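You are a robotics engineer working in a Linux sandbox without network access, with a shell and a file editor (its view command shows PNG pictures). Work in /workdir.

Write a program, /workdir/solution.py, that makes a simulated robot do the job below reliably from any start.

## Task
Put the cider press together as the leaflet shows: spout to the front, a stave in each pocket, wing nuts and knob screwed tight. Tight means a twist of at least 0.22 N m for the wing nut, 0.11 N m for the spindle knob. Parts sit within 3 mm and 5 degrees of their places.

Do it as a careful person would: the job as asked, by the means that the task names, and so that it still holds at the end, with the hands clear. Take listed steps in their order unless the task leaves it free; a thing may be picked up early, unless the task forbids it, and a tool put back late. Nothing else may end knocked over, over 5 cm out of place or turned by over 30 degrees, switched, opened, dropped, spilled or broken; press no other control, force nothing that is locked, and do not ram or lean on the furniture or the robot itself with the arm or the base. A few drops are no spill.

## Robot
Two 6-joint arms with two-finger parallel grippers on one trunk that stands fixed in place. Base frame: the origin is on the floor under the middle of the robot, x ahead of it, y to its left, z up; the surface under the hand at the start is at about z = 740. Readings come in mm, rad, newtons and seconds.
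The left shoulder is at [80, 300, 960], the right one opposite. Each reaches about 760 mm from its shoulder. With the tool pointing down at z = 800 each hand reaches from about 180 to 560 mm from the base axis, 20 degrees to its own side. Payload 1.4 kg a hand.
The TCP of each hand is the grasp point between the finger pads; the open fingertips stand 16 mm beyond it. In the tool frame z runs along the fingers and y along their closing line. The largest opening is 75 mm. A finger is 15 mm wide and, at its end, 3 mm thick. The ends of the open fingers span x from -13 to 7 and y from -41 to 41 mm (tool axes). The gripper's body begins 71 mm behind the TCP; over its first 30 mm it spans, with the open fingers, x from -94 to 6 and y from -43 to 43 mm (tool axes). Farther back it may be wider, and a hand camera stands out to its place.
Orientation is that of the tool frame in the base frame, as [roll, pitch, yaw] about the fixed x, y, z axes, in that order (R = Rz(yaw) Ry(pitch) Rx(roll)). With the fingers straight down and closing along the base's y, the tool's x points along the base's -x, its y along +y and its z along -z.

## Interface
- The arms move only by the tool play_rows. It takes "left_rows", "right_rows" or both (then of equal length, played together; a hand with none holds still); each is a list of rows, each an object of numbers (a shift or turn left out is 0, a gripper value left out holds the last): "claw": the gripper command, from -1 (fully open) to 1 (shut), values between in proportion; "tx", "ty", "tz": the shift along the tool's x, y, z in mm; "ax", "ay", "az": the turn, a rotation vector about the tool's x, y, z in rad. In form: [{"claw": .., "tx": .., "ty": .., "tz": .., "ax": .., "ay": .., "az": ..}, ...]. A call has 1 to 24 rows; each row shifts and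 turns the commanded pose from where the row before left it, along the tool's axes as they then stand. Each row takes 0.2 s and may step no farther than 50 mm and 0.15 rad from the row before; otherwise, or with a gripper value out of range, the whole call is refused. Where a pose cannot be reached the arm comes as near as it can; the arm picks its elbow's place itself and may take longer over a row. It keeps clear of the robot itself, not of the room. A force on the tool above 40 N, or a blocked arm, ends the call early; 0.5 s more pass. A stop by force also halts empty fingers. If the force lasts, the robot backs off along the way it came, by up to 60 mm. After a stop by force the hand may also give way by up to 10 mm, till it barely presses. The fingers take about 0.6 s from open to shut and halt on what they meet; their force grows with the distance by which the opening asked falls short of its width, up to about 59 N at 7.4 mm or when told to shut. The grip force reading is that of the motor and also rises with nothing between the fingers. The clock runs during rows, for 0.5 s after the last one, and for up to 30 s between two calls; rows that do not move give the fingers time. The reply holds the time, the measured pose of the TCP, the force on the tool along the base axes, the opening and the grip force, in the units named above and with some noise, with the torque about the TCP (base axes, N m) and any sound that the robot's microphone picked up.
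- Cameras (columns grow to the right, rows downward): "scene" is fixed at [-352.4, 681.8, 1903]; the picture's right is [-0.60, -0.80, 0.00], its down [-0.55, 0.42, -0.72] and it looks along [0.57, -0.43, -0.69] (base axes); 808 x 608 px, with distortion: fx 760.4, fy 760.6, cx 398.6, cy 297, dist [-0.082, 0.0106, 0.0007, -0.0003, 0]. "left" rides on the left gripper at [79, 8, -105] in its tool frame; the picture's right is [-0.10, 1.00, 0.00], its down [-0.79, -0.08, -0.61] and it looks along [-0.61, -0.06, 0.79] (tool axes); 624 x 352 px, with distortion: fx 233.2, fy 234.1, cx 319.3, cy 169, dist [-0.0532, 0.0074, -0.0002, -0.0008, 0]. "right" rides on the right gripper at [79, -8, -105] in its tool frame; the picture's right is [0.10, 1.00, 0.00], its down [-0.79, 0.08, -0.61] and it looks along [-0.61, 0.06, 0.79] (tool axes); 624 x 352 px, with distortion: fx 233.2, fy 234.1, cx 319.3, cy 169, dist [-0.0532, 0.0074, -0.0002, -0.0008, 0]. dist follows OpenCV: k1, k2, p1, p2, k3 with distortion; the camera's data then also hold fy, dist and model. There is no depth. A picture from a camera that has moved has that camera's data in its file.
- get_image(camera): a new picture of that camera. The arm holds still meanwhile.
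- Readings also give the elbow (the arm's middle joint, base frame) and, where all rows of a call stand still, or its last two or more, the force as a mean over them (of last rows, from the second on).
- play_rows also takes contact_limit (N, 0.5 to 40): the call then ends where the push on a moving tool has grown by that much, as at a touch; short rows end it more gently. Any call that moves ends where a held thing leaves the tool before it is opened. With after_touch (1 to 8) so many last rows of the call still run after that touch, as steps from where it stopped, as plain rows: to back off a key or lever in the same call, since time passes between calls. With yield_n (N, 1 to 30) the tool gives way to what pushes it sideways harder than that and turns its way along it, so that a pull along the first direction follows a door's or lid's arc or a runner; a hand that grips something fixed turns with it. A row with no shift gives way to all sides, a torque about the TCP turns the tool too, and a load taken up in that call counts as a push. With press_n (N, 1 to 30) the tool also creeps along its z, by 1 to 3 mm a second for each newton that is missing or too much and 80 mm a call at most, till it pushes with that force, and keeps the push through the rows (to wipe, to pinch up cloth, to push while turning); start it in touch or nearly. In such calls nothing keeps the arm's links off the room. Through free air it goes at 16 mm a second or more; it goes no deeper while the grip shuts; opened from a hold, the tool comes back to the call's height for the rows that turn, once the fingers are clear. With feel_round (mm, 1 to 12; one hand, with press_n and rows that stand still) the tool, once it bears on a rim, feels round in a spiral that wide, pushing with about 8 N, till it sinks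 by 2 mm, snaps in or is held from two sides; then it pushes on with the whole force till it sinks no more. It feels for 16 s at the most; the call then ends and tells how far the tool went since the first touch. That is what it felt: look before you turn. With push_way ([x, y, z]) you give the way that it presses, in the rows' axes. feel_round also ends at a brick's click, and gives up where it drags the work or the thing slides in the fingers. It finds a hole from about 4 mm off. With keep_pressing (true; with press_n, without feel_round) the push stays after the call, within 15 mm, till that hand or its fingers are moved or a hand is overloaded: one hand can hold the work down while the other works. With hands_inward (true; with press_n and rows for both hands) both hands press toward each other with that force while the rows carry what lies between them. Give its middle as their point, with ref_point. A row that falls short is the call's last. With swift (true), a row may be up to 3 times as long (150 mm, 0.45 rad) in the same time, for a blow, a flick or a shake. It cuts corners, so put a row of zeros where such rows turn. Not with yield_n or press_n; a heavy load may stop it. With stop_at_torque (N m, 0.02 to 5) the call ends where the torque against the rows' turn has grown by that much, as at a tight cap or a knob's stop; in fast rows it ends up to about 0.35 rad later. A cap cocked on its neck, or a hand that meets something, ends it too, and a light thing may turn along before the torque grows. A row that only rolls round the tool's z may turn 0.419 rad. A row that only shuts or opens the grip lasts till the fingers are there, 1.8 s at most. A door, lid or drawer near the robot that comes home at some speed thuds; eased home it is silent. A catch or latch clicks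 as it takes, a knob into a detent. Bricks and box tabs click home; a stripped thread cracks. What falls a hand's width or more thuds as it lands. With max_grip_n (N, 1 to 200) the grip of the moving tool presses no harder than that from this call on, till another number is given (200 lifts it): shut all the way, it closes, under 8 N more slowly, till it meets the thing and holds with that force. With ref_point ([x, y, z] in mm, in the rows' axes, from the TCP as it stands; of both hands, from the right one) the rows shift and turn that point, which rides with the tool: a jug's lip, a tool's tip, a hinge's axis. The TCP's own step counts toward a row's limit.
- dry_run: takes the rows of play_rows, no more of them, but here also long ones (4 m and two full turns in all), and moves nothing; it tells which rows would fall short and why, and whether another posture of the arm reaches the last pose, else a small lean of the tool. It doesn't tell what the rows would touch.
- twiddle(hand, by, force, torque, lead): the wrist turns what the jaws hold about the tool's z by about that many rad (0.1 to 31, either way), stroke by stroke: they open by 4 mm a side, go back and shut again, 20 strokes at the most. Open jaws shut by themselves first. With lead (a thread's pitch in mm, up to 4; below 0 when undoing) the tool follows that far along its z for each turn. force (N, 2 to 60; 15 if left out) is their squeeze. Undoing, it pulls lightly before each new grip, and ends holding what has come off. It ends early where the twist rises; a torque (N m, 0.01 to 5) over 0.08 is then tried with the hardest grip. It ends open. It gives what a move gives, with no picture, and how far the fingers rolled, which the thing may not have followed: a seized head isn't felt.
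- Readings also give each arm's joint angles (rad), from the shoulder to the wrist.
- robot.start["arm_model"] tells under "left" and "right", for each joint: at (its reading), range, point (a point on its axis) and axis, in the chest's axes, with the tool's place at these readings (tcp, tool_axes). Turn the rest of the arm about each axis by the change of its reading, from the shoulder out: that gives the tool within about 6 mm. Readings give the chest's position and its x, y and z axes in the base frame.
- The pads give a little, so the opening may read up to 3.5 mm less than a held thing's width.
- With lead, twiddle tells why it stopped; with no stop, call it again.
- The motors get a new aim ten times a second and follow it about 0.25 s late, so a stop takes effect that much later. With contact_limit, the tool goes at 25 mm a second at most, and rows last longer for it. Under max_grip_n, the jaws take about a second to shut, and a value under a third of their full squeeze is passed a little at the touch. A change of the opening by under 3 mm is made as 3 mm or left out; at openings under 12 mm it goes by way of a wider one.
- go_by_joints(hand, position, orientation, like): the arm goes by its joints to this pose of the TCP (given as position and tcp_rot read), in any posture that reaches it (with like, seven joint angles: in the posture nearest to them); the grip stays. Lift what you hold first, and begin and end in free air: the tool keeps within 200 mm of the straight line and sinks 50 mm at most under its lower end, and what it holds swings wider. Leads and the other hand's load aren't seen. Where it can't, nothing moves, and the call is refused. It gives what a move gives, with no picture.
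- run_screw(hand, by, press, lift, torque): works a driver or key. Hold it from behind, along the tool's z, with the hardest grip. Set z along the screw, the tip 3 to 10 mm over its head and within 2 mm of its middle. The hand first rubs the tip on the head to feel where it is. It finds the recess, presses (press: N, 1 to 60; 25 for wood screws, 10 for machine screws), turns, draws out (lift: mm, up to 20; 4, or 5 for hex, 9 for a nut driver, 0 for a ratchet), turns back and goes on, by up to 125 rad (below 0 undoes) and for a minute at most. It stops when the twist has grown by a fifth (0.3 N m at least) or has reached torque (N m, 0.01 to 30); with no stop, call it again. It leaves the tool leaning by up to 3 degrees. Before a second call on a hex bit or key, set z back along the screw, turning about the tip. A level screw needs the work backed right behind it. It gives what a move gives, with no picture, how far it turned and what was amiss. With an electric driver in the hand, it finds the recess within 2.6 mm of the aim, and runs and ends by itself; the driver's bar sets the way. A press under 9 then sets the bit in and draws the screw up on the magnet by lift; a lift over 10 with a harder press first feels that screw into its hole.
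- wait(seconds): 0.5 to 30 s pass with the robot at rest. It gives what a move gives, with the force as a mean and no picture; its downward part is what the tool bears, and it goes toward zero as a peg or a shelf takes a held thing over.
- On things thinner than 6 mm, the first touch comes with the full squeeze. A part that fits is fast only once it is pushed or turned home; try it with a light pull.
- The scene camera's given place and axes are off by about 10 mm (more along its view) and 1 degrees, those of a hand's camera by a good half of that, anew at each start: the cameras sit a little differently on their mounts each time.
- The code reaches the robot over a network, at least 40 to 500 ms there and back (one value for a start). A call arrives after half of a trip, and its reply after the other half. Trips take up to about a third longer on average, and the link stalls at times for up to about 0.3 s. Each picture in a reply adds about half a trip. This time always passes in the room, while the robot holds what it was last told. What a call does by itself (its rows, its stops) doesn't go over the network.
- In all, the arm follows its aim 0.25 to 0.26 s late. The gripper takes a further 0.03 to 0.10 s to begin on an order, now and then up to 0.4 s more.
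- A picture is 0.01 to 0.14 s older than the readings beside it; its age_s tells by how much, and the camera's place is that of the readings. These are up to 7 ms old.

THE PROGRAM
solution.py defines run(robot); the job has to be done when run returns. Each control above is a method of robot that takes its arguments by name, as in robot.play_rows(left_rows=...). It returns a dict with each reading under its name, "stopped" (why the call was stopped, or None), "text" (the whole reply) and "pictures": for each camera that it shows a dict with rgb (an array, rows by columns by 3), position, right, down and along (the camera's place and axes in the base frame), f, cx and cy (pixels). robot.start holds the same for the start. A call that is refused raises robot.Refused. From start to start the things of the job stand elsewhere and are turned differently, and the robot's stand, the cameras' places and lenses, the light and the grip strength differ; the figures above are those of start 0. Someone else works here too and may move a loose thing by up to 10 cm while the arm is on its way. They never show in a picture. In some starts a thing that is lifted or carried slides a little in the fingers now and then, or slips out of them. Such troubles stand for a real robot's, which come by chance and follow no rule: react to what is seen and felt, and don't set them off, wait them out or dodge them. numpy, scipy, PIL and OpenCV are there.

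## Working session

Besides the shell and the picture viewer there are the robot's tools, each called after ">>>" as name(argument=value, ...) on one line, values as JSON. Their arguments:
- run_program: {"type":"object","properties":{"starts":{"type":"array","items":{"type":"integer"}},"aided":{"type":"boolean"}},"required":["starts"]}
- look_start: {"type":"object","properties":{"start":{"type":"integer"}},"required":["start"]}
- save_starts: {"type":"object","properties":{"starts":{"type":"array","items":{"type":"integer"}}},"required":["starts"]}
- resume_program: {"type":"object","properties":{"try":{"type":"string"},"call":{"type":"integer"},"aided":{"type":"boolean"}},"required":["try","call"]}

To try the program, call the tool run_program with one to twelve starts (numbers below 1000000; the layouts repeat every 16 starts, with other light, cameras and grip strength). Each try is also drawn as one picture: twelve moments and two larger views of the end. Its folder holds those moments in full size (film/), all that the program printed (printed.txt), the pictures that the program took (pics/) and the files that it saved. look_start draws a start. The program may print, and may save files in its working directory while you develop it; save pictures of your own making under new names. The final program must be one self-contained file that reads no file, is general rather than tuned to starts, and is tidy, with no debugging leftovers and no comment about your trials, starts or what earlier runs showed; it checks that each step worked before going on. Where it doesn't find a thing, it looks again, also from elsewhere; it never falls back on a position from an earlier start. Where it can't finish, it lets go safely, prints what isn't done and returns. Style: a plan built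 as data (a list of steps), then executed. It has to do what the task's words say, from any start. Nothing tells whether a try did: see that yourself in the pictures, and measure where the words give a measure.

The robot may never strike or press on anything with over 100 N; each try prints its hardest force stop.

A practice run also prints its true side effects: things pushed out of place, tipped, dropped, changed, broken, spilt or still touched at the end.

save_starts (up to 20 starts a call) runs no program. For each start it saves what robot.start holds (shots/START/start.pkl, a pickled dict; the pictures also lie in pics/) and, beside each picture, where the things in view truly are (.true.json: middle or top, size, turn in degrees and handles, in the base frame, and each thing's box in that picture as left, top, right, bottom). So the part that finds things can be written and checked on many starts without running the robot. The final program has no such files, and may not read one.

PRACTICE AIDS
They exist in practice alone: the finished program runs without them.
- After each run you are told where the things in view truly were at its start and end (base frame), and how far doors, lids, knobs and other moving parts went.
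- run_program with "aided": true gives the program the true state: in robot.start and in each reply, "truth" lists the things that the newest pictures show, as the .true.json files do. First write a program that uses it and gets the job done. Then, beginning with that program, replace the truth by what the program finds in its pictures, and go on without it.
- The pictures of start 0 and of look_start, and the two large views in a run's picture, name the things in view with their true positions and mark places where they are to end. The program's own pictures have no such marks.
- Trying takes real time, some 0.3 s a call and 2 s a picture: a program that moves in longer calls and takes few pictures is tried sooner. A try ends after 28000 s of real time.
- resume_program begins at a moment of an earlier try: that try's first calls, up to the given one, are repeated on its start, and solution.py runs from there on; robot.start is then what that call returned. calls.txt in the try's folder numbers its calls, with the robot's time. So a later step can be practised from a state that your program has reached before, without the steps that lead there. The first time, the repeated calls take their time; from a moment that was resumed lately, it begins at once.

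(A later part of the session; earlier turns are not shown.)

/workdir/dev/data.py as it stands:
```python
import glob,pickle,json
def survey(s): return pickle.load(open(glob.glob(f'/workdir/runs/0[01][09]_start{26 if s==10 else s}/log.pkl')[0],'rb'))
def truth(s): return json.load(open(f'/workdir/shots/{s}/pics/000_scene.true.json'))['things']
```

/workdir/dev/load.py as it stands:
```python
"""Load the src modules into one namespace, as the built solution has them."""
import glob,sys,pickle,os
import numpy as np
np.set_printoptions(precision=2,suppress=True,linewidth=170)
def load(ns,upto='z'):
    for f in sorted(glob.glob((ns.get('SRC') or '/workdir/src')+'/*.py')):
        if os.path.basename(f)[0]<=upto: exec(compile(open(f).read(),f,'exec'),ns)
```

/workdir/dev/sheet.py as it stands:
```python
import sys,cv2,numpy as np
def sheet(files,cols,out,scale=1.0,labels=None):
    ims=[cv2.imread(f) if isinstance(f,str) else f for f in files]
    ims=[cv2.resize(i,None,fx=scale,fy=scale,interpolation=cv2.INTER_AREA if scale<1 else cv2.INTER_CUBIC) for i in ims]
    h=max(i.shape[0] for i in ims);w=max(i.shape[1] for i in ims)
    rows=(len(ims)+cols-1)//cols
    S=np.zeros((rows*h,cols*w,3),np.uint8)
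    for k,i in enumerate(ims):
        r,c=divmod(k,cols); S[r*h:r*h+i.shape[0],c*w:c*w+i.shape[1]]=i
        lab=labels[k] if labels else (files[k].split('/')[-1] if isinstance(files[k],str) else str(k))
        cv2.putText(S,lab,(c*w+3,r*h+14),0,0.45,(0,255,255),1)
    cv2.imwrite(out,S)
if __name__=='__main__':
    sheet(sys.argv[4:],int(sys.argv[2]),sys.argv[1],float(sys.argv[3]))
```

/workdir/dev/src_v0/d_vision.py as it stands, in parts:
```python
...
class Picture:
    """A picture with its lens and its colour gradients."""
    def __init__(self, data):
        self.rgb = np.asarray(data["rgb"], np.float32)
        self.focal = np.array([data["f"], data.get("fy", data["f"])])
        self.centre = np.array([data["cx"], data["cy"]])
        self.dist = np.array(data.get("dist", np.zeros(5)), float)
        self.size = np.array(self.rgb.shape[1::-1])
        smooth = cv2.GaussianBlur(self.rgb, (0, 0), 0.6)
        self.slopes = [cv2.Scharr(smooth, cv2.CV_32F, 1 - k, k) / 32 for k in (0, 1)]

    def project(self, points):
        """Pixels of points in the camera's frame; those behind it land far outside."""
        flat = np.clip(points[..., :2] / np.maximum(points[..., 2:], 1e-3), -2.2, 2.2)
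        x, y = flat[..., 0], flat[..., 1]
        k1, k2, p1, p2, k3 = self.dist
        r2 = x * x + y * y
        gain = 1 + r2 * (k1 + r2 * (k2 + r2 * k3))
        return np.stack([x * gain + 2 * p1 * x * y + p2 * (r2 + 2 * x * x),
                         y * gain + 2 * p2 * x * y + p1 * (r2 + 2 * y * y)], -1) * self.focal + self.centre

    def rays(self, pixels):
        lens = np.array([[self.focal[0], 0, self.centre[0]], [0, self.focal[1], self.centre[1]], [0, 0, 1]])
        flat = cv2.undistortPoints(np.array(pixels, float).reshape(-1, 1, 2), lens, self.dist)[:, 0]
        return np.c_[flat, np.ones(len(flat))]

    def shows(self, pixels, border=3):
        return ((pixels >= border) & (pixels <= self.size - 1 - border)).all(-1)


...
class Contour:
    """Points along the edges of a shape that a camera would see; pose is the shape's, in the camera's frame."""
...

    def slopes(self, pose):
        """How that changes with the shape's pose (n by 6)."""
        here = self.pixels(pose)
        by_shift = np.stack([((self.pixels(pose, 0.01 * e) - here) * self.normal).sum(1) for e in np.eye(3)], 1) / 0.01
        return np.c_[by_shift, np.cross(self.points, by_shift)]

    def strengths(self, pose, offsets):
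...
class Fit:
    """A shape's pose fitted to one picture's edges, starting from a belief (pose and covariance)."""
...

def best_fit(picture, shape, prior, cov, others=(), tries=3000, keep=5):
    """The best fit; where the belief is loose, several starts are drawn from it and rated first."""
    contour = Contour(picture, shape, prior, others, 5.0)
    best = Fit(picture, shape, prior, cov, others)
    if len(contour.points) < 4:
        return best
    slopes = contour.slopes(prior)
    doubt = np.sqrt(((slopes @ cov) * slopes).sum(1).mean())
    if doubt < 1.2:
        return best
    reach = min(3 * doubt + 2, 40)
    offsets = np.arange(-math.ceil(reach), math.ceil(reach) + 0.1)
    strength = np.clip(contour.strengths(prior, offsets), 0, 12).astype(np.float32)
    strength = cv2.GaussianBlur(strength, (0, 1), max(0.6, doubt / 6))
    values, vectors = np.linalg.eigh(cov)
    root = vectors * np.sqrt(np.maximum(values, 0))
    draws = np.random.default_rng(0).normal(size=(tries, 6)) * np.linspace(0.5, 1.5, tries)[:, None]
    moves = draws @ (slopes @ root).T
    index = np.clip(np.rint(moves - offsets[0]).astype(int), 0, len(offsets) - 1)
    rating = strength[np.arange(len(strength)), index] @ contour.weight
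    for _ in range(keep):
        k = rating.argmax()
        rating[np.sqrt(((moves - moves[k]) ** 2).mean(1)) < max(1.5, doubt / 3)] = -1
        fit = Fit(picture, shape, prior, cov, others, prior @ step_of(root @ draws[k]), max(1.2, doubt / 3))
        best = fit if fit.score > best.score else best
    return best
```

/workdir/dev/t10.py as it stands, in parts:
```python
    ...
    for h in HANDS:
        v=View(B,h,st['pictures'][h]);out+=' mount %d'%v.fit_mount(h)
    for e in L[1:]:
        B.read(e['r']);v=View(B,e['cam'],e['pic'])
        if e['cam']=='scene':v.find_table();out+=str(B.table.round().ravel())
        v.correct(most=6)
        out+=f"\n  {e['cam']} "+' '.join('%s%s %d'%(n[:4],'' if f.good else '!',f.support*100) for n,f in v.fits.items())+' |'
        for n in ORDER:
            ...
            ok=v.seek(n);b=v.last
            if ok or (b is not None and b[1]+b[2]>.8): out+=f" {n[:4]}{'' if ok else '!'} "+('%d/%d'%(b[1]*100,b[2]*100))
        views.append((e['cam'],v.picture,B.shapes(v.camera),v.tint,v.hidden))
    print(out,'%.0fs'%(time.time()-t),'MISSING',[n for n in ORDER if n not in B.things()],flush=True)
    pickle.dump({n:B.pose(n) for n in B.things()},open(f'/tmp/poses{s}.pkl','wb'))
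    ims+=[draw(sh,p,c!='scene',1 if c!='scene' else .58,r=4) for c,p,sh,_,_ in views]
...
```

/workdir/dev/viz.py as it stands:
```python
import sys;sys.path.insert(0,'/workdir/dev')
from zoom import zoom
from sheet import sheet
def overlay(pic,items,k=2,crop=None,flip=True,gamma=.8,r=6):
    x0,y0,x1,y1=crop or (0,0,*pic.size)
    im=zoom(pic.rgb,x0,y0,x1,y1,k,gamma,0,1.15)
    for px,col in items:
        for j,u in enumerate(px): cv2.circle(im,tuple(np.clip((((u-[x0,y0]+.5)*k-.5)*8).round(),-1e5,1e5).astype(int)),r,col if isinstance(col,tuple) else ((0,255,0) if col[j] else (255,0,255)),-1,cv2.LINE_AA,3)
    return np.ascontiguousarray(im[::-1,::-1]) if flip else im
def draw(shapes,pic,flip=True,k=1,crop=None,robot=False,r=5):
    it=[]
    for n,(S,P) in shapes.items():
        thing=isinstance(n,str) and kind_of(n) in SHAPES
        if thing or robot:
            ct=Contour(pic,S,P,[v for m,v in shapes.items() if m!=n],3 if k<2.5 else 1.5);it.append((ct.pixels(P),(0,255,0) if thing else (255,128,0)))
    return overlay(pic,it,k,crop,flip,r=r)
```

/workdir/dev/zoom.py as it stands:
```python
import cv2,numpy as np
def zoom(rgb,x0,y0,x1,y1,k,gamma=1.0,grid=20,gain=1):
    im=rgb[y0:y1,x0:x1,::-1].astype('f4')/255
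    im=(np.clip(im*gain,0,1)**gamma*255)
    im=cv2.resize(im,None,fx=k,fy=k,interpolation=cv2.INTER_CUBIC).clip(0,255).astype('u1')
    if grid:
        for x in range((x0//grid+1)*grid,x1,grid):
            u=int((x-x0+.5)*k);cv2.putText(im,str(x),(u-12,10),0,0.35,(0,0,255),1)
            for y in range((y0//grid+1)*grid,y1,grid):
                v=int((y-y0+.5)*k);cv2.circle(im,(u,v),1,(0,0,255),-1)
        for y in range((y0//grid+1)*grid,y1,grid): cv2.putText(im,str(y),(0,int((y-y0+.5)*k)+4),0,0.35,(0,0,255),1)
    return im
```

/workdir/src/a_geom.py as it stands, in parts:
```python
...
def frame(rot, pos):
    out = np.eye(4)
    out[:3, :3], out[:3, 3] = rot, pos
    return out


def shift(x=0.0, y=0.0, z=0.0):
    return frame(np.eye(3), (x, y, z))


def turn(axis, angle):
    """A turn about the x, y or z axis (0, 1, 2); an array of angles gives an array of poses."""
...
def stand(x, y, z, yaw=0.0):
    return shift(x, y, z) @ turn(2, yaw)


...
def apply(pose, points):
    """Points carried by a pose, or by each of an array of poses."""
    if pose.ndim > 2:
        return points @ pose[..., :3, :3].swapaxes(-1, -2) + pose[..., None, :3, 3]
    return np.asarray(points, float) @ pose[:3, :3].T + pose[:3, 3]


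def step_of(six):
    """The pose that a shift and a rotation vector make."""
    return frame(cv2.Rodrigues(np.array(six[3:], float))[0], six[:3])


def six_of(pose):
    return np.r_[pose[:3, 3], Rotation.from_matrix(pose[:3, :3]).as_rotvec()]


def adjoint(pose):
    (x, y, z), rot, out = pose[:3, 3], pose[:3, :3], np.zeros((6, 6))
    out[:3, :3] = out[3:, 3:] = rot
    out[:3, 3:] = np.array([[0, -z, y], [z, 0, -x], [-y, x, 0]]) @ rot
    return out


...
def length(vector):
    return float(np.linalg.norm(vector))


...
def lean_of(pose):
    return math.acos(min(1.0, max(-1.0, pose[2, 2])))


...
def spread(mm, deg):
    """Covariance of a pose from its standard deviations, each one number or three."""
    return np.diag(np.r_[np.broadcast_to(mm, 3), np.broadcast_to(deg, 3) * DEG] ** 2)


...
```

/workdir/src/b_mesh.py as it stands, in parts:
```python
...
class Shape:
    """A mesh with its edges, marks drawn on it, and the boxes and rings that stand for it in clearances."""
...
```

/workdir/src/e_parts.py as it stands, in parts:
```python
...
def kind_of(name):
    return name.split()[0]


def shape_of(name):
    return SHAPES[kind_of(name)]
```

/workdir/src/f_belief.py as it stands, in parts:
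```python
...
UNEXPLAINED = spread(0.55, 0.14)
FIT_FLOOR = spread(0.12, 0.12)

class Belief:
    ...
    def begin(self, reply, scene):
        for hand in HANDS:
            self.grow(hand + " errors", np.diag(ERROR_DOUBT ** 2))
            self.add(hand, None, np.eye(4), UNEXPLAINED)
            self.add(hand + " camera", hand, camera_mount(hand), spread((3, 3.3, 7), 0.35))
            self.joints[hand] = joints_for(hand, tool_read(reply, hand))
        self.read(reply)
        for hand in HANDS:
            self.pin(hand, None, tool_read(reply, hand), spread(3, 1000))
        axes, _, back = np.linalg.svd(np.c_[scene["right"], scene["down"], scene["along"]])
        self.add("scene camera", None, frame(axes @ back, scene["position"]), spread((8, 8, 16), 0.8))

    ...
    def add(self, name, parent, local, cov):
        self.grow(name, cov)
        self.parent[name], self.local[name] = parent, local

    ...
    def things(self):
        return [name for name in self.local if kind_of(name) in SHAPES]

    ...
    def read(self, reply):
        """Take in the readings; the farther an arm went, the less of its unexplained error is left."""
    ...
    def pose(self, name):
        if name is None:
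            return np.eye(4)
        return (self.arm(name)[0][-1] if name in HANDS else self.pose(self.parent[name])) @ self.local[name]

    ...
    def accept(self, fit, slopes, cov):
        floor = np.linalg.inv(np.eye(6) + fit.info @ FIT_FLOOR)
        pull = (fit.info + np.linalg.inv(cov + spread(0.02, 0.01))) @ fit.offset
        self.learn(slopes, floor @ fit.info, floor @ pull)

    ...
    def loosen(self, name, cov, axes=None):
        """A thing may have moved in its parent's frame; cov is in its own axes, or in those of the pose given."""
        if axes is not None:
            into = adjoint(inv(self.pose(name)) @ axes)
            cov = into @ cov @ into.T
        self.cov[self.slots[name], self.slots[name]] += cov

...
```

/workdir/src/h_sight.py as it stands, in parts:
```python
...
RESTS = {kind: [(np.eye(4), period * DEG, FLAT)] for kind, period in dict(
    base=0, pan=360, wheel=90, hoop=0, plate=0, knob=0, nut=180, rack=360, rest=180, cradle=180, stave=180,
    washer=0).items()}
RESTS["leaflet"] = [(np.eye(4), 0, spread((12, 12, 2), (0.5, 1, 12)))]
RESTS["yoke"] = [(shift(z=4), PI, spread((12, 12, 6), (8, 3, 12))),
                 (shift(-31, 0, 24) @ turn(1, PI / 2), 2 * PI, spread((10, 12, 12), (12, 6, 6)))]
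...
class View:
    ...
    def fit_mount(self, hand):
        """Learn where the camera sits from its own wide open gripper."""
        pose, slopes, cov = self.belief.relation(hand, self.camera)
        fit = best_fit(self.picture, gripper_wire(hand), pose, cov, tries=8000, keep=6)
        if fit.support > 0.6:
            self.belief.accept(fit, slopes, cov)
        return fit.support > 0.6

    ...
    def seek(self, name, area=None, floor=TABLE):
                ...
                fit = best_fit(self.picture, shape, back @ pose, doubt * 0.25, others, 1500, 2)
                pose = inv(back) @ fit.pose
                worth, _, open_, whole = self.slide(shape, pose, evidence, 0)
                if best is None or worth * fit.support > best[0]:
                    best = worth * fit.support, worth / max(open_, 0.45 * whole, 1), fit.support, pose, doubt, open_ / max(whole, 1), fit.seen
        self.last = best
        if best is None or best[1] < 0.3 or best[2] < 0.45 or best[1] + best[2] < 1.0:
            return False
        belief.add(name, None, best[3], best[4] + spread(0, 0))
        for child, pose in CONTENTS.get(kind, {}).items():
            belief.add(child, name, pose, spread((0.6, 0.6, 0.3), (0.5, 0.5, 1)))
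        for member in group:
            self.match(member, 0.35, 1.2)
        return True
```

View /workdir/view/a.png

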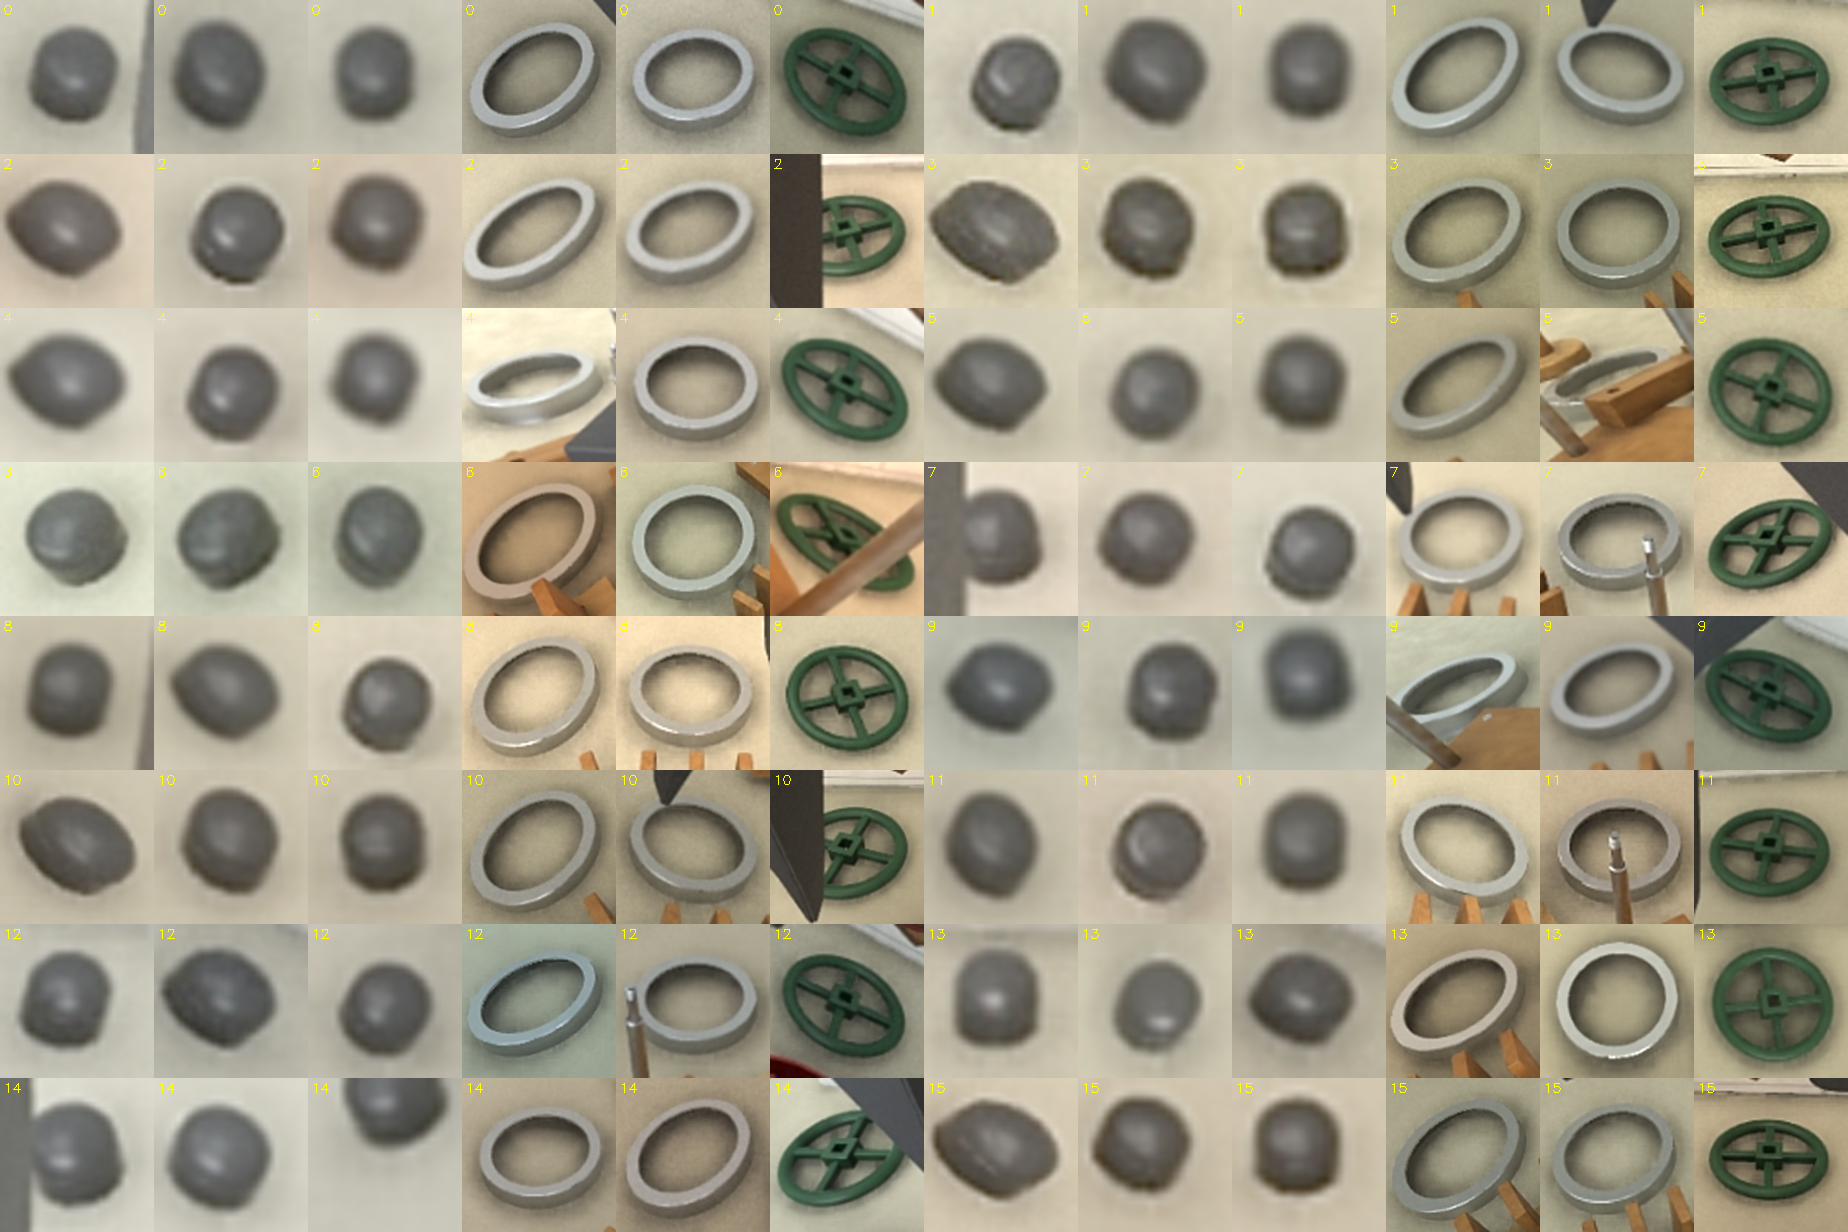

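```bash
cd /workdir; python - <<'E'
s=open('src/h_sight.py').read()
s=s.replace('''RESTS["yoke"] =''','''RESTS["nut"].append((shift(0, 5, 9.4) @ turn(0, PI / 2), 2 * PI, spread((12, 2, 12), (30, 12, 30))))
RESTS["yoke"] =''')
open('src/h_sight.py','w').write(s)
s=open('dev/t10.py').read()
s=s.replace("    pickle.dump(","    for n in NUTS:\n        if n in B.things() and lean_of(B.pose(n))>.5:print('   lying',B.pose(n)[2].round(2)-[0,0,0,740])\n    pickle.dump(")
open('dev/t10.py','w').write(s)
E
(python dev/t10.py 1 2 3 4 5 6 7 8 11 12 13 15 > /tmp/o1 ; python dev/t10.py 14 9 >/tmp/o2; wait); grep -o "nut.\{1,2\} [0-9/]*\|lying.*\|^[0-9]*:" /tmp/o1 | tr '\n' ' ' | sed 's/ \([0-9]*:\)/\n\1/g'; cat /tmp/o2
```

```text
1: nut  87/65 nut  80/67 lying [-0.01  0.99  0.12 10.01]
2: nut  89/81 nut  82/65 lying [ 0.08  0.99 -0.1   9.84]
3: nut  88/82 nut  51/76 lying [-0.1   0.99 -0.13 10.3 ] lying [-0.07  0.95 -0.3   9.16]
4: nut  91/82 nut  76/60 lying [-0.05  1.    0.05 10.06]
5: nut  88/73 nut  70/60 lying [ 0.02  1.   -0.08  9.81]
6: nut  88/82 nut  87/64 nut  74 lying [ 0.01  0.99 -0.11  9.87]
7: nut  91/76 nut  90/76 lying [ 0.04  1.   -0.04  9.44] lying [0.01 0.99 0.11 9.67]
8: nut  88/71 nut  79/65 lying [-0.01  1.   -0.09  9.5 ]
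11: nut  84/75 nut  86/66 lying [-0.28  0.96 -0.08  9.81]
12: nut  86/77 nut  80/64 lying [-0.01  0.99 -0.17 10.65]
13: nut  94/85 nut  90/82 lying [-0.12  0.98  0.13  9.09] lying [-0.01  0.99 -0.15  9.45]
15: nut  78/71 nut  60/56 lying [-0.07  0.99  0.09  9.02] 14: mount 1 mount 1[ 280. 1040. -560.  870.]
  scene  | leaf 67/49 whee 67/56 base 77/55 rack 81/67 plat 63/72 hoop 79/63 yoke 91/66 crad 96/71 knob 66/99
  left base 81 rack 67 yoke! 28 crad 54 whee! 34 hoop! 69 stav 93 stav 84 stav 91 |
  right base! 29 yoke 59 crad! 30 whee 52 | pan 95/47 rest 87/54 nut  115/72 nut  103/73
  left base 85 pan! 22 yoke! 18 hoop! 77 plat 57 crad! 58 whee! 34 rest! 43 |
  right base! 31 pan! 56 rack 48 yoke! 27 stav! 37 crad! 36 hoop! 31 stav! 23 stav! 40 |
  left base 82 yoke! 30 pan! 29 hoop! 77 crad 52 whee! 35 rest! 48 nut ! 2 nut ! 2 |
  right base! 38 pan! 24 rack! 43 yoke! 57 whee! 37 crad 54 stav! 44 stav 56 stav 57 | 9s MISSING []
9: mount 1 mount 1[ 270.  980. -660.  690.]
  scene  | leaf 66/64 pan 96/62 whee 90/71 base 81/76 rack 79/74 plat 56/81 hoop 74/76 crad 70/70 nut  70/59 nut  46/63 knob 65/99
  left base! 71 rack 47 plat! 41 hoop! 15 crad! 27 whee! 24 stav! 40 stav 69 stav! 41 | yoke! 40/44 rest! 37/53
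  right base! 87 pan! 34 crad 54 whee 67 hoop 67 nut ! 22 | rest 66/71
  left base! 20 pan! 12 rack! 26 plat! 12 hoop! 30 rest! 14 crad 76 stav! 33 whee! 18 |
  right base 82 pan 68 rack 86 stav 82 rest 62 stav 75 |
  left base! 13 rack! 21 pan! 15 hoop! 32 rest! 10 stav! 31 crad! 22 stav! 33 stav! 35 | yoke! 71/21
  right base 79 pan 64 rack 82 whee 76 rest 60 crad 56 | yoke! 35/46 11s MISSING ['yoke']
```

View /workdir/view/a.png

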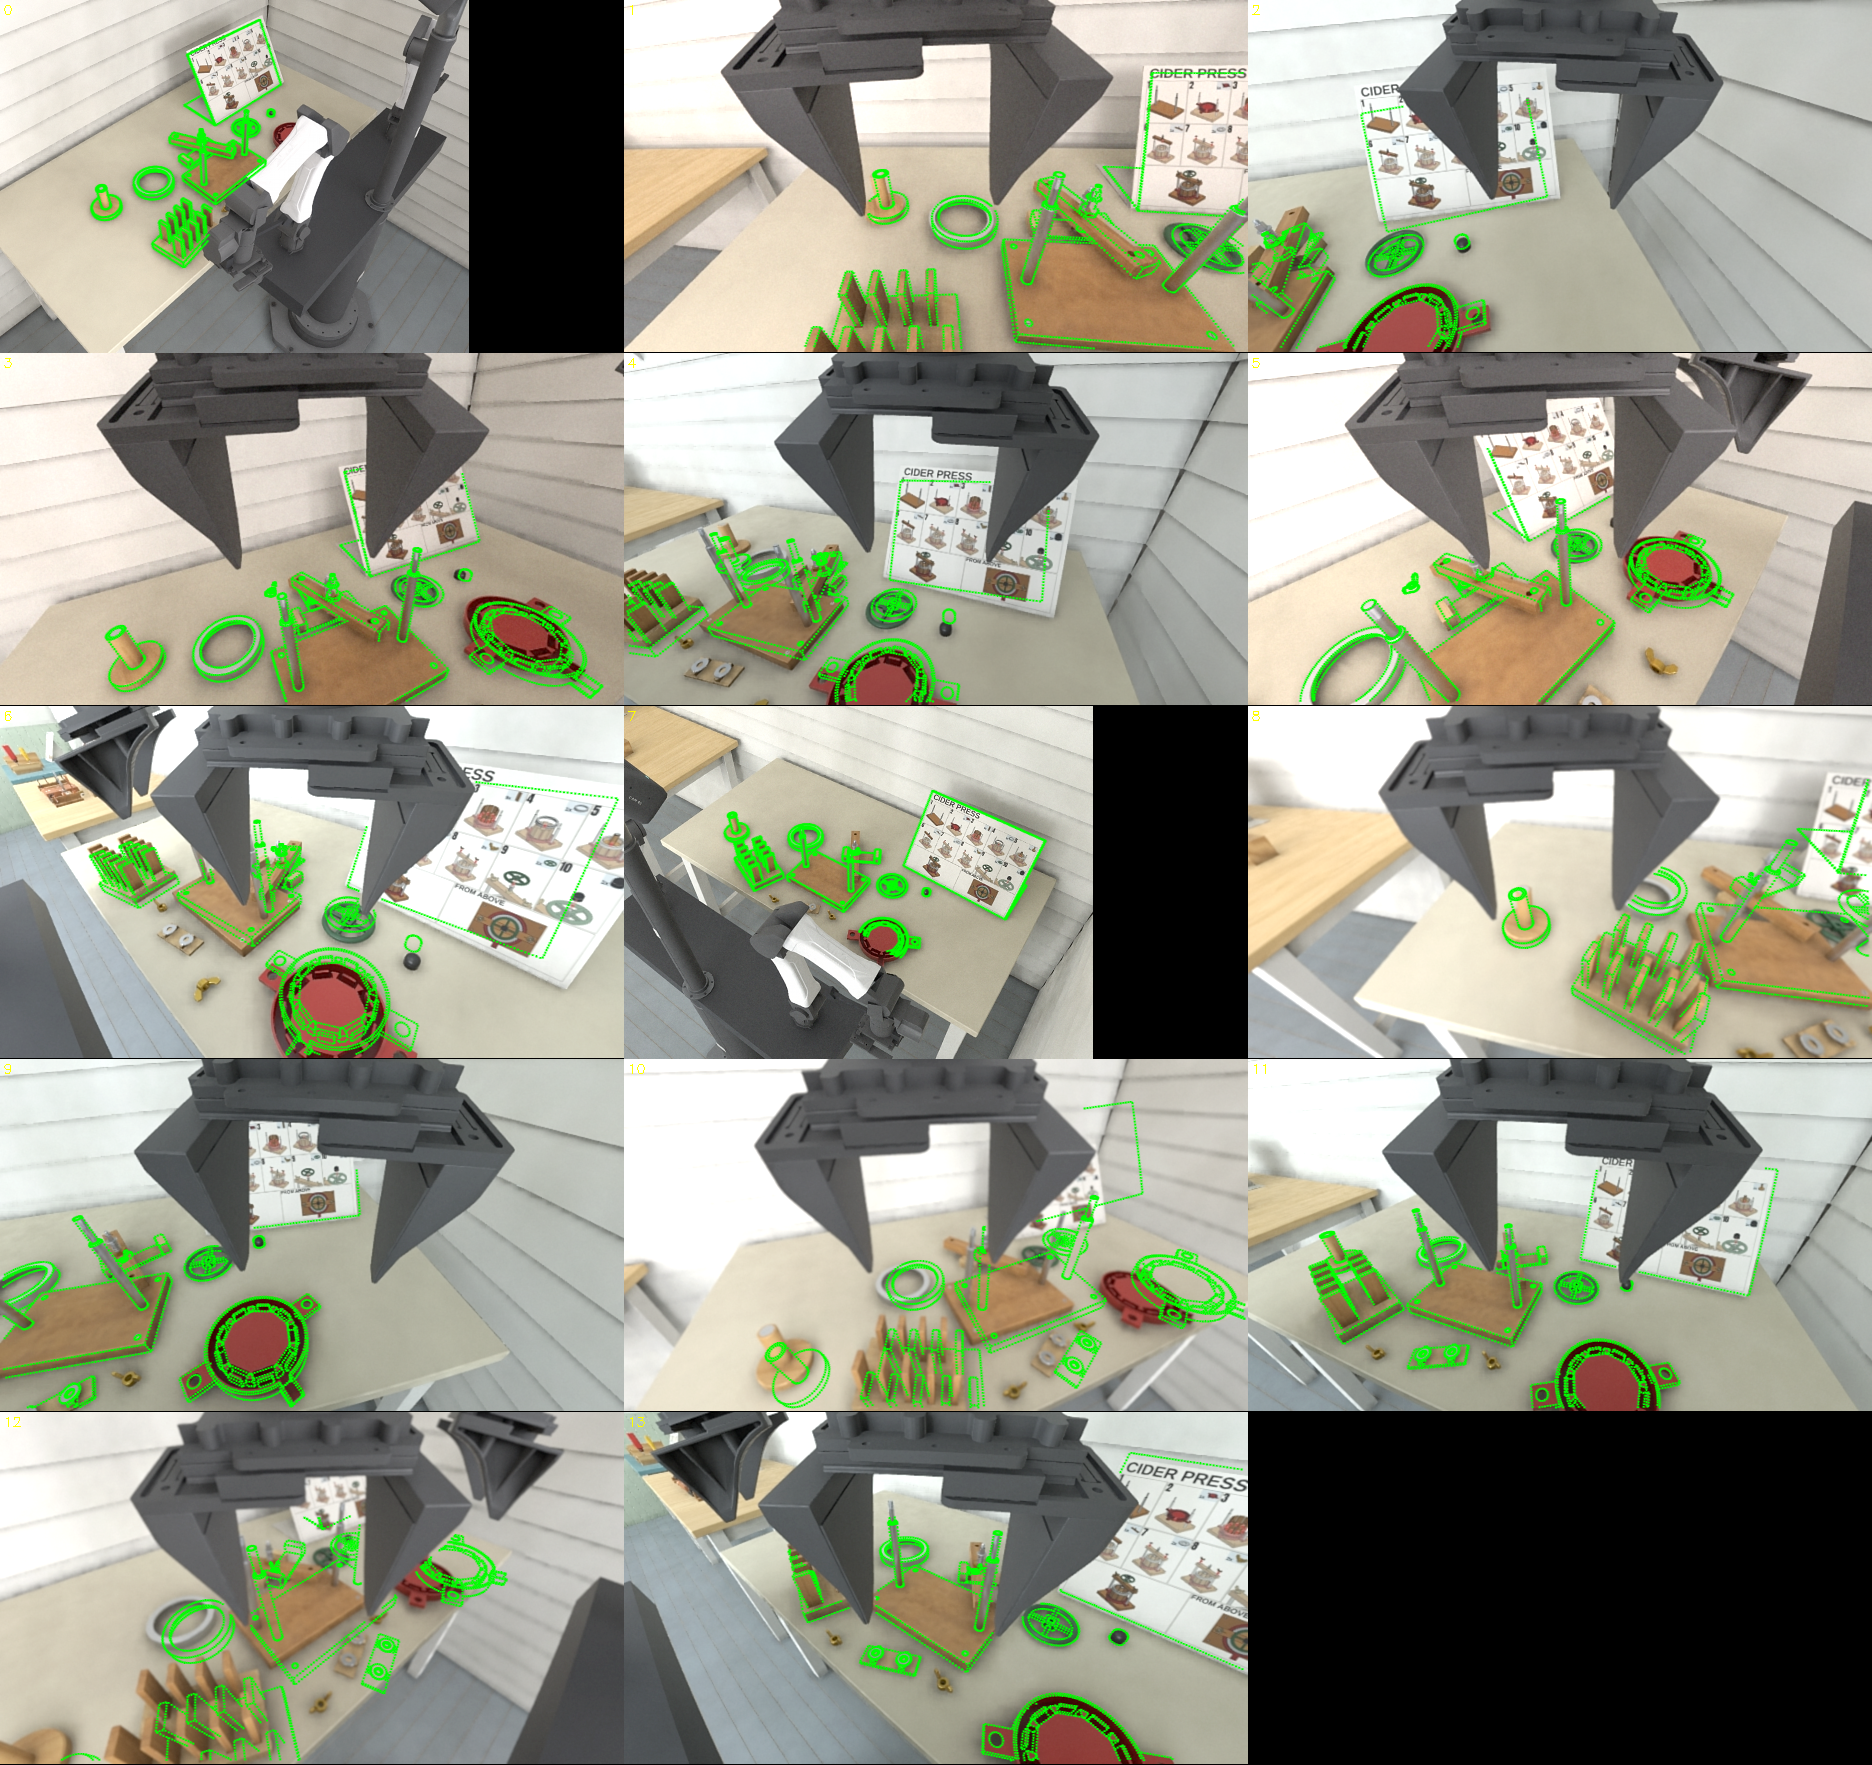

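```bash
cd /workdir; cat > dev/t16.py <<'E'
import sys,time;sys.path.insert(0,'/workdir/dev')
from load import *;load(globals(),'h');exec(open('/workdir/dev/viz.py').read())
from data import *
cv2.setNumThreads(1)
def tposes(s):
    out={}
    for k,t in enumerate(truth(s)):
        c=t['centre'];y=t['yaw']*DEG
        if 'pan' in t['name']:out['pan']=stand(*c[:2],TABLE,y+PI/2)@shift(12)
        if 'hoop' in t['name']:out['hoop']=stand(*c[:2],TABLE)
        if 'plate' in t['name']:out['plate']=stand(*c[:2],TABLE)
        if 'wheel' in t['name']:out['wheel']=stand(*c[:2],TABLE,y)
        if 'stave' in t['name']:out[f'stave {k}']=stand(*c[:2],TABLE+6,y)
    return out
if __name__=='__main__':
  for s in range(16):
    L=survey(s);st=L[0]['r'];p=L[1]['pic'];P=tposes(s if s!=10 else 26);pic=Picture(p)
    S=Shape([(apply(M,a),b,c) for n,M in P.items() for a,b,c in shape_of(n).pieces])
    C=frame(np.c_[p['right'],p['down'],p['along']],p['position']);A=adjoint(C);cov=A@spread((10,10,40),1)@A.T
    f=best_fit(pic,S,inv(C),cov,tries=30000,keep=12);e=six_of(inv(C)@inv(f.pose));print(s,'%.2f'%f.support,e[:3].round(1),(e[3:]/DEG).round(2),p['f'],p['fy'],np.round(p['dist'],3)[:2],round(length(np.array(p['position'])-(500,0,740))))
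E
python dev/t16.py
```

```text
0 0.51 [ -5.4  -4.1 -27.1] [-0.54 -0.46  0.52] 760.4 760.6 [-0.08  0.01] 1595
1 0.68 [ -0.5  -7.7 -15.1] [0.53 0.82 0.13] 590.0 590.1 [-0.08  0.01] 1247
2 0.71 [-4.8 -3.3 -4.3] [ 0.51 -0.29  0.19] 604.0 604.1 [-0.08  0.01] 1207
3 0.69 [ -5.    3.1 -16.5] [0.5  0.12 1.49] 760.4 760.6 [-0.08  0.01] 1555
4 0.69 [8.7 1.7 8.2] [ 0.67 -1.06  0.21] 596.5 596.6 [-0.08  0.01] 1250
5 0.68 [ 1.1 -0.9 -8.7] [-0.36 -1.17 -0.79] 567.4 567.5 [-0.08  0.01] 1172
6 0.69 [ 6.8 -3.4 11.8] [ 0.92 -0.45  1.09] 760.4 760.6 [-0.08  0.01] 1601
7 0.72 [ 5.7 -0.3 -4.1] [-1.72 -0.04  1.4 ] 569.1 569.2 [-0.08  0.01] 1201
8 0.71 [-0.6 -5.3  5.1] [-0.5   0.12 -0.32] 760.4 760.6 [-0.08  0.01] 1531
9 0.68 [21.1 -7.2 -1.6] [0.85 0.81 0.59] 760.4 760.6 [-0.08  0.01] 1603
10 0.64 [-1.9 -2.2  3.5] [ 0.49 -0.04 -0.04] 760.4 760.6 [-0.08  0.01] 1985
11 0.71 [ 0.8 -3.   7.3] [ 0.59  0.43 -0.14] 612.7 612.8 [-0.08  0.01] 1231
12 0.68 [3.7 3.6 8.7] [ 0.16  0.78 -0.39] 590.4 590.5 [-0.08  0.01] 1182
13 0.67 [ 1.2  8.2 -7.1] [0.37 0.4  0.04] 707.5 707.7 [-0.08  0.01] 1252
14 0.53 [ 0.  -4.9  8.7] [-1.37  1.43  0.08] 760.4 760.6 [-0.08  0.01] 1660
15 0.69 [-4.3  3.4  6.9] [ 0.13 -0.07 -0.6 ] 760.4 760.6 [-0.08  0.01] 1958
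```

```bash
cd /workdir; python - <<'E'
s=open('src/h_sight.py').read()
s=s.replace("belief.add(name, None, best[3], best[4] + spread(0, 0))","belief.add(name, None, best[3], best[4])\n        belief.loosen(name, spread((200, 200, 0), 0), frame(np.eye(3), best[3][:3, 3]))")
open('src/h_sight.py','w').write(s)
s=open('src/f_belief.py').read()
s=s.replace("spread((8, 8, 16), 0.8)","spread((8, 8, 16), 0.9)")
open('src/f_belief.py','w').write(s)
s=open('dev/t10.py').read()
s=s.replace("""' '.join('%s%s %d'%(n[:4],'' if f.good else '!',f.support*100) for n,f in v.fits.items())""","""' '.join('%s! %d(%d)'%(n[:4],f.support*100,getattr(f,'surprise',0)) for n,f in v.fits.items() if not f.good)""")
s=s.replace("if ok or (b is not None and b[1]+b[2]>.8)","if (ok and b[1]+b[2]<1.2) or (not ok and b is not None and b[1]+b[2]>.8)")
s=s.replace("""f"\\n  {e['cam']} \"""","""f" {e['cam'][0].upper()} \"""").replace("out+=' mount %d'%v.fit_mount(h)","out+='' if v.fit_mount(h) else ' NOMOUNT'").replace(";out+=str(B.table.round().ravel())","")
s=s.replace("    for n in NUTS:\n        if n in B.things() and lean_of(B.pose(n))>.5:print('   lying',B.pose(n)[2].round(2)-[0,0,0,740])\n","""    T=tposes(s if s!=10 else 26);print('    err',[(n,(B.pose(n)[:2,3]-T[n][:2,3]).round().tolist()) for n in ('pan','plate','hoop') if n in T and n in B.things()])\n""")
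s=s.replace("ims=[]\n","from t16 import tposes\nims=[]\n",1)
open('dev/t10.py','w').write(s)
E
(python dev/t10.py 0 1 2 3 4 5 6 7 > /tmp/o1 & python dev/t10.py 8 9 10 11 12 13 14 15 >/tmp/o2; wait); cat /tmp/o1 /tmp/o2
```

```text
0: S  | base 39/69 L  | R  | rest! 82/0 L  | R  | L  | R  | 13s MISSING []
    err [('pan', [1.0, -2.0]), ('plate', [-2.0, -1.0]), ('hoop', [-2.0, -1.0])]
1: S  | L  | R  | rest! 84/0 L  | R  | rest! 33/52 L  | rest 56/63 R  | 12s MISSING []
    err [('pan', [-4.0, 1.0]), ('plate', [-6.0, 1.0]), ('hoop', [-7.0, 2.0])]
2: S  | L rest! 0(0) | R  | L  | R  | L rest! 43(2) | R  | 10s MISSING []
    err [('pan', [1.0, -0.0]), ('plate', [-1.0, -1.0]), ('hoop', [-1.0, -2.0])]
3: S  | L base! 22(17) yoke! 38(25) crad! 23(9) hoop! 37(35) plat! 39(6) stav! 36(9) stav! 75(30) | R base! 37(4) | L base! 31(7) pan! 35(28) hoop! 47(31) yoke! 30(8) plat! 40(7) crad! 37(31) rest! 43(3) | R  | L  | R  | 11s MISSING []
    err [('pan', [0.0, 2.0]), ('plate', [-13.0, 6.0]), ('hoop', [-11.0, 6.0])]
4: S  | leaf 56/55 L  | R  | L  | R  | L  | R  | 10s MISSING []
    err [('pan', [-1.0, -1.0]), ('plate', [4.0, -4.0]), ('hoop', [1.0, -5.0])]
5: S  | rest 51/67 L  | R  | L  | R  | L  | R  | 11s MISSING []
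    err [('pan', [1.0, -6.0]), ('plate', [5.0, -9.0]), ('hoop', [3.0, -9.0])]
6: S  | L  | R  | L  | R  | L  | R  | 10s MISSING []
    err [('pan', [5.0, 5.0]), ('plate', [-1.0, 4.0]), ('hoop', [1.0, 5.0])]
7: S  | leaf 56/59 rest 47/70 L  | R  | L  | R  | L  | R  | 10s MISSING []
    err [('pan', [-2.0, 4.0]), ('plate', [-6.0, 5.0]), ('hoop', [-6.0, 4.0])]
8: S  | leaf 55/61 knob! 89/32 L  | knob! 73/33 R  | L  | R  | L  | R  | 11s MISSING []
    err [('pan', [-2.0, -1.0]), ('plate', [-3.0, -2.0]), ('hoop', [-4.0, -1.0])]
9: S  | L rack! 46(36) crad! 33(5) stav! 49(30) stav! 19(5) | rest 52/57 R yoke! 30(21) | L base! 76(40) plat! 76(55) rest! 30(6) | R  | L pan! 56(30) plat! 82(33) | R rest! 45(1) | 11s MISSING []
    err [('pan', [0.0, 5.0]), ('plate', [16.0, -4.0]), ('hoop', [10.0, -4.0])]
10: S  | L  | rest! 21/63 R whee! 80(40) | L  | R  | L base! 51(60) | R whee! 83(46) | 10s MISSING []
    err [('pan', [-8.0, -1.0]), ('plate', [-9.0, -2.0]), ('hoop', [-8.0, -2.0])]
11: S  | leaf 59/58 L  | R  | L  | R  | L  | R  | 12s MISSING []
    err [('pan', [-1.0, 0.0]), ('plate', [-1.0, 0.0]), ('hoop', [-2.0, 0.0])]
12: S  | leaf 57/62 L  | R  | L  | R  | L  | R  | 11s MISSING []
    err [('pan', [-1.0, 2.0]), ('plate', [-0.0, 2.0]), ('hoop', [-1.0, 2.0])]
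13: S  | L  | R  | L  | R  | L  | R  | 11s MISSING []
    err [('pan', [-2.0, 3.0]), ('plate', [-5.0, 1.0]), ('hoop', [-4.0, 3.0])]
14: S  | leaf 67/49 pan! 36/43 L yoke! 73(43) | R  | rest! 20/65 L  | rest! 24/80 nut ! 26/85 nut ! 26/85 R  | L  | R  | 15s MISSING []
    err [('pan', [6.0, -3.0]), ('plate', [0.0, -1.0]), ('hoop', [0.0, -1.0])]
15: S  | leaf 62/55 rest 35/68 nut  56/61 L  | R  | L  | R  | L  | R  | 8s MISSING []
    err [('pan', [1.0, 0.0]), ('plate', [-3.0, -2.0]), ('hoop', [-4.0, -0.0])]
```

```bash
cd /workdir; python - <<'E'
s=open('src/d_vision.py').read()
s=s.replace('''for k in (0, 1)]

    def project''','''for k in (0, 1)]
        self.edge_maps = {}

    def edges(self, level):
        """How strong an edge of each of eight directions runs near each pixel; each level is twice as blurred."""
        if level not in self.edge_maps:
            if level:
                maps = [cv2.GaussianBlur(m, (0, 0), 0.6 * 2 ** level) for m in self.edges(level - 1)]
            else:
                (gx, gy), total = self.slopes, np.ones((1, 3))
                xx, xy, yy = (cv2.transform(product, total) for product in (gx * gx, gx * gy, gy * gy))
                size, slant = np.minimum(np.sqrt(xx + yy), 12), np.arctan2(2 * xy, xx - yy)
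                maps = [size * (np.maximum(np.cos(slant - k * PI / 4), 0) ** 2 - 0.1) for k in range(8)]
            self.edge_maps[level] = np.array(maps)
        return self.edge_maps[level]

    def project''')
s=s.replace('''    def slopes(self, pose):
        """How that changes with the shape's pose (n by 6)."""
        here = self.pixels(pose)
        by_shift = np.stack([((self.pixels(pose, 0.01 * e) - here) * self.normal).sum(1) for e in np.eye(3)], 1) / 0.01
        return np.c_[by_shift, np.cross(self.points, by_shift)]
''','''    def motion(self, pose):
        """How each point's pixel moves with the shape's pose (n by 2 by 6)."""
        here = self.pixels(pose)
        by_shift = np.stack([self.pixels(pose, 0.01 * e) - here for e in np.eye(3)], 2) / 0.01
        return np.concatenate([by_shift, np.cross(self.points[:, None], by_shift)], 2)

    def slopes(self, pose):
        """The part of that motion which goes across each edge (n by 6)."""
        return (self.motion(pose) * self.normal[..., None]).sum(1)
''')
a=s.index("def best_fit")
s=s[:a]+'''def best_fit(picture, shape, prior, cov, others=(), tries=2400, keep=4):
    """The best fit; where the belief is loose, starts are drawn from it and narrowed down from coarse to fine."""
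    best = Fit(picture, shape, prior, cov, others)
    contour = Contour(picture, shape, prior, others, 5.0)
    if len(contour.points) < 4:
        return best
    values, vectors = np.linalg.eigh(cov)
    root, random = vectors * np.sqrt(np.maximum(values, 0)), np.random.default_rng(0)
    some = random.permutation(len(contour.points))[:220]
    motion, pixels, weight = contour.motion(prior)[some] @ root, contour.pixels(prior)[some], contour.weight[some]
    direction = np.rint(np.arctan2(*contour.normal[some].T[::-1]) * 8 / PI).astype(int) % 8
    values, vectors = np.linalg.eigh(np.einsum("nia,nib->ab", motion, motion) / (2 * len(some)))
    doubts = np.sqrt(np.maximum(values, 1e-6))
    if doubts[-1] < 1.0:
        return best
    draws, width = np.zeros((1, 6)), 1.3 * doubts[-1]
    while width > 0.5:
        fresh = random.normal(size=(tries, 6)) * np.minimum(width / doubts, 1.3 if len(draws) == 1 else 0.5)
        draws = np.r_[draws, draws[np.arange(tries) % len(draws)] + fresh]
        spots = np.rint(pixels + np.tensordot(draws @ vectors.T, motion, (1, 2))).astype(int)
        columns, rows = np.clip(spots, 0, picture.size - 1).T
        level = int(np.clip(math.log2(width / 1.4), 0, 3))
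        rating = weight @ (picture.edges(level)[direction[:, None], rows, columns] * picture.shows(spots).T)
        rating = rating / max(rating.max(), 1e-6) - 0.004 * (draws ** 2).sum(1)
        chosen = []
        for _ in range(min(int(6 * width) + keep, 60)):
            chosen.append(rating.argmax())
            rating[np.linalg.norm((draws - draws[chosen[-1]]) * doubts, axis=1) < max(width / 3, 1.2)] = -np.inf
        draws, width = draws[chosen], width / 2
    for draw in draws[:keep]:
        fit = Fit(picture, shape, prior, cov, others, prior @ step_of(root @ vectors @ draw), 1.5)
        best = fit if fit.score > best.score else best
    return best
'''
open('src/d_vision.py','w').write(s)

s=open('src/f_belief.py').read()
s=s.replace('''        floor = np.linalg.inv(np.eye(6) + fit.info @ FIT_FLOOR)
''','''        floor = FIT_TRUST * np.linalg.inv(np.eye(6) + FIT_TRUST * fit.info @ FIT_FLOOR)
''').replace("FIT_FLOOR = spread(0.12, 0.12)","FIT_FLOOR, FIT_TRUST = spread(0.12, 0.12), 0.2")
open('src/f_belief.py','w').write(s)
s=open('dev/t10.py').read()
s=s.replace("        views.append(","        SU+=[(e['cam'],n,f.surprise,f.support,f.seen) for n,f in v.fits.items() if f.seen>8]\n        views.append(").replace("ims=[]\n","ims=[];SU=[]\n",1)
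s+="""
for k in sorted({kind_of(x[1]) for x in SU}):
    a=np.array([x[2:] for x in SU if kind_of(x[1])==k and x[0]!='scene']).reshape(-1,3)
    if len(a):print(k,len(a),np.percentile(a[:,0],[50,90]).round(0),np.percentile(a[:,1],[10,50]),end='; ')
"""
open('dev/t10.py','w').write(s)
E
(python dev/t10.py 0 1 2 3 4 5 6 7 > /tmp/o1 & python dev/t10.py 8 9 10 11 12 13 14 15 >/tmp/o2; wait); cat /tmp/o1 /tmp/o2 | grep -v "^    err"
```

```text
0: S  | base 38/69 L  | R  | rest! 81/0 L  | R  | L  | R  | 20s MISSING []
1: S  | L  | R  | rest! 84/0 L  | R  | rest 33/69 L  | R  | 18s MISSING []
2: S  | L rest! 0(0) | R  | L  | R  | L rest! 44(3) | R  | 16s MISSING []
3: S  | L  | R  | L  | R  | L  | R  | 16s MISSING []
4: S  | leaf 56/57 L  | R  | L  | R  | L  | R  | 16s MISSING []
5: S  | rest 51/67 L  | R  | L  | R  | L  | R  | 16s MISSING []
6: S  | L  | R  | L  | R  | L  | R  | 15s MISSING []
7: S  | leaf 56/60 rest 47/70 L  | R  | L  | R  | L  | R  | 16s MISSING []
base 48 [2. 4.] [0.81 0.87]; cradle 36 [1. 4.] [0.62 0.73]; hoop 26 [2. 4.] [0.67 0.76]; nut 5 [0. 3.] [0.66 0.73]; pan 36 [3. 6.] [0.61 0.66]; plate 12 [3. 5.] [0.77 0.8 ]; rack 32 [1. 5.] [0.76 0.85]; rest 21 [1. 4.] [0.53 0.64]; stave 16 [2. 5.] [0.71 0.8 ]; washer 3 [2. 2.] [0.71 0.74]; wheel 18 [2. 4.] [0.69 0.77]; yoke 47 [1. 5.] [0.63 0.69]; 8: S  | leaf 55/61 knob! 89/32 L  | knob! 87/21 R  | L  | R  | L  | R  | 17s MISSING []
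9: S  | yoke! 20/60 L crad! 38(1) | rest 55/59 R  | L  | R  | L  | R  | 17s MISSING []
10: S  | L  | rest! 29/57 R  | rest! 80/0 L  | R  | L  | R  | 17s MISSING []
11: S  | leaf 60/59 L  | R  | L  | R  | L  | R  | 17s MISSING []
12: S  | rest 53/66 L  | R  | L  | R  | L  | R  | 17s MISSING []
13: S  | L  | R  | L  | R  | L  | R  | 17s MISSING []
14: S  | leaf 55/59 pan! 36/43 L  | nut ! 28/61 nut ! 28/61 R  | rest! 23/63 L  | R  | L  | R  | 21s MISSING []
15: S  | leaf 62/55 rest 35/67 nut  62/57 L  | R  | L  | R  | L  | R  | 13s MISSING []
base 48 [3. 8.] [0.81 0.87]; cradle 29 [1. 3.] [0.72 0.8 ]; hoop 28 [1. 5.] [0.69 0.76]; knob 1 [0. 0.] [0.99 0.99]; nut 5 [0. 0.] [0.65 0.68]; pan 38 [2. 4.] [0.64 0.69]; plate 15 [2. 5.] [0.75 0.8 ]; rack 35 [2. 5.] [0.79 0.85]; rest 19 [1. 4.] [0.6  0.65]; stave 10 [1. 6.] [0.73 0.77]; washer 6 [2. 4.] [0.64 0.71]; wheel 18 [1. 5.] [0.73 0.79]; yoke 48 [1. 3.] [0.63 0.71]; 
```

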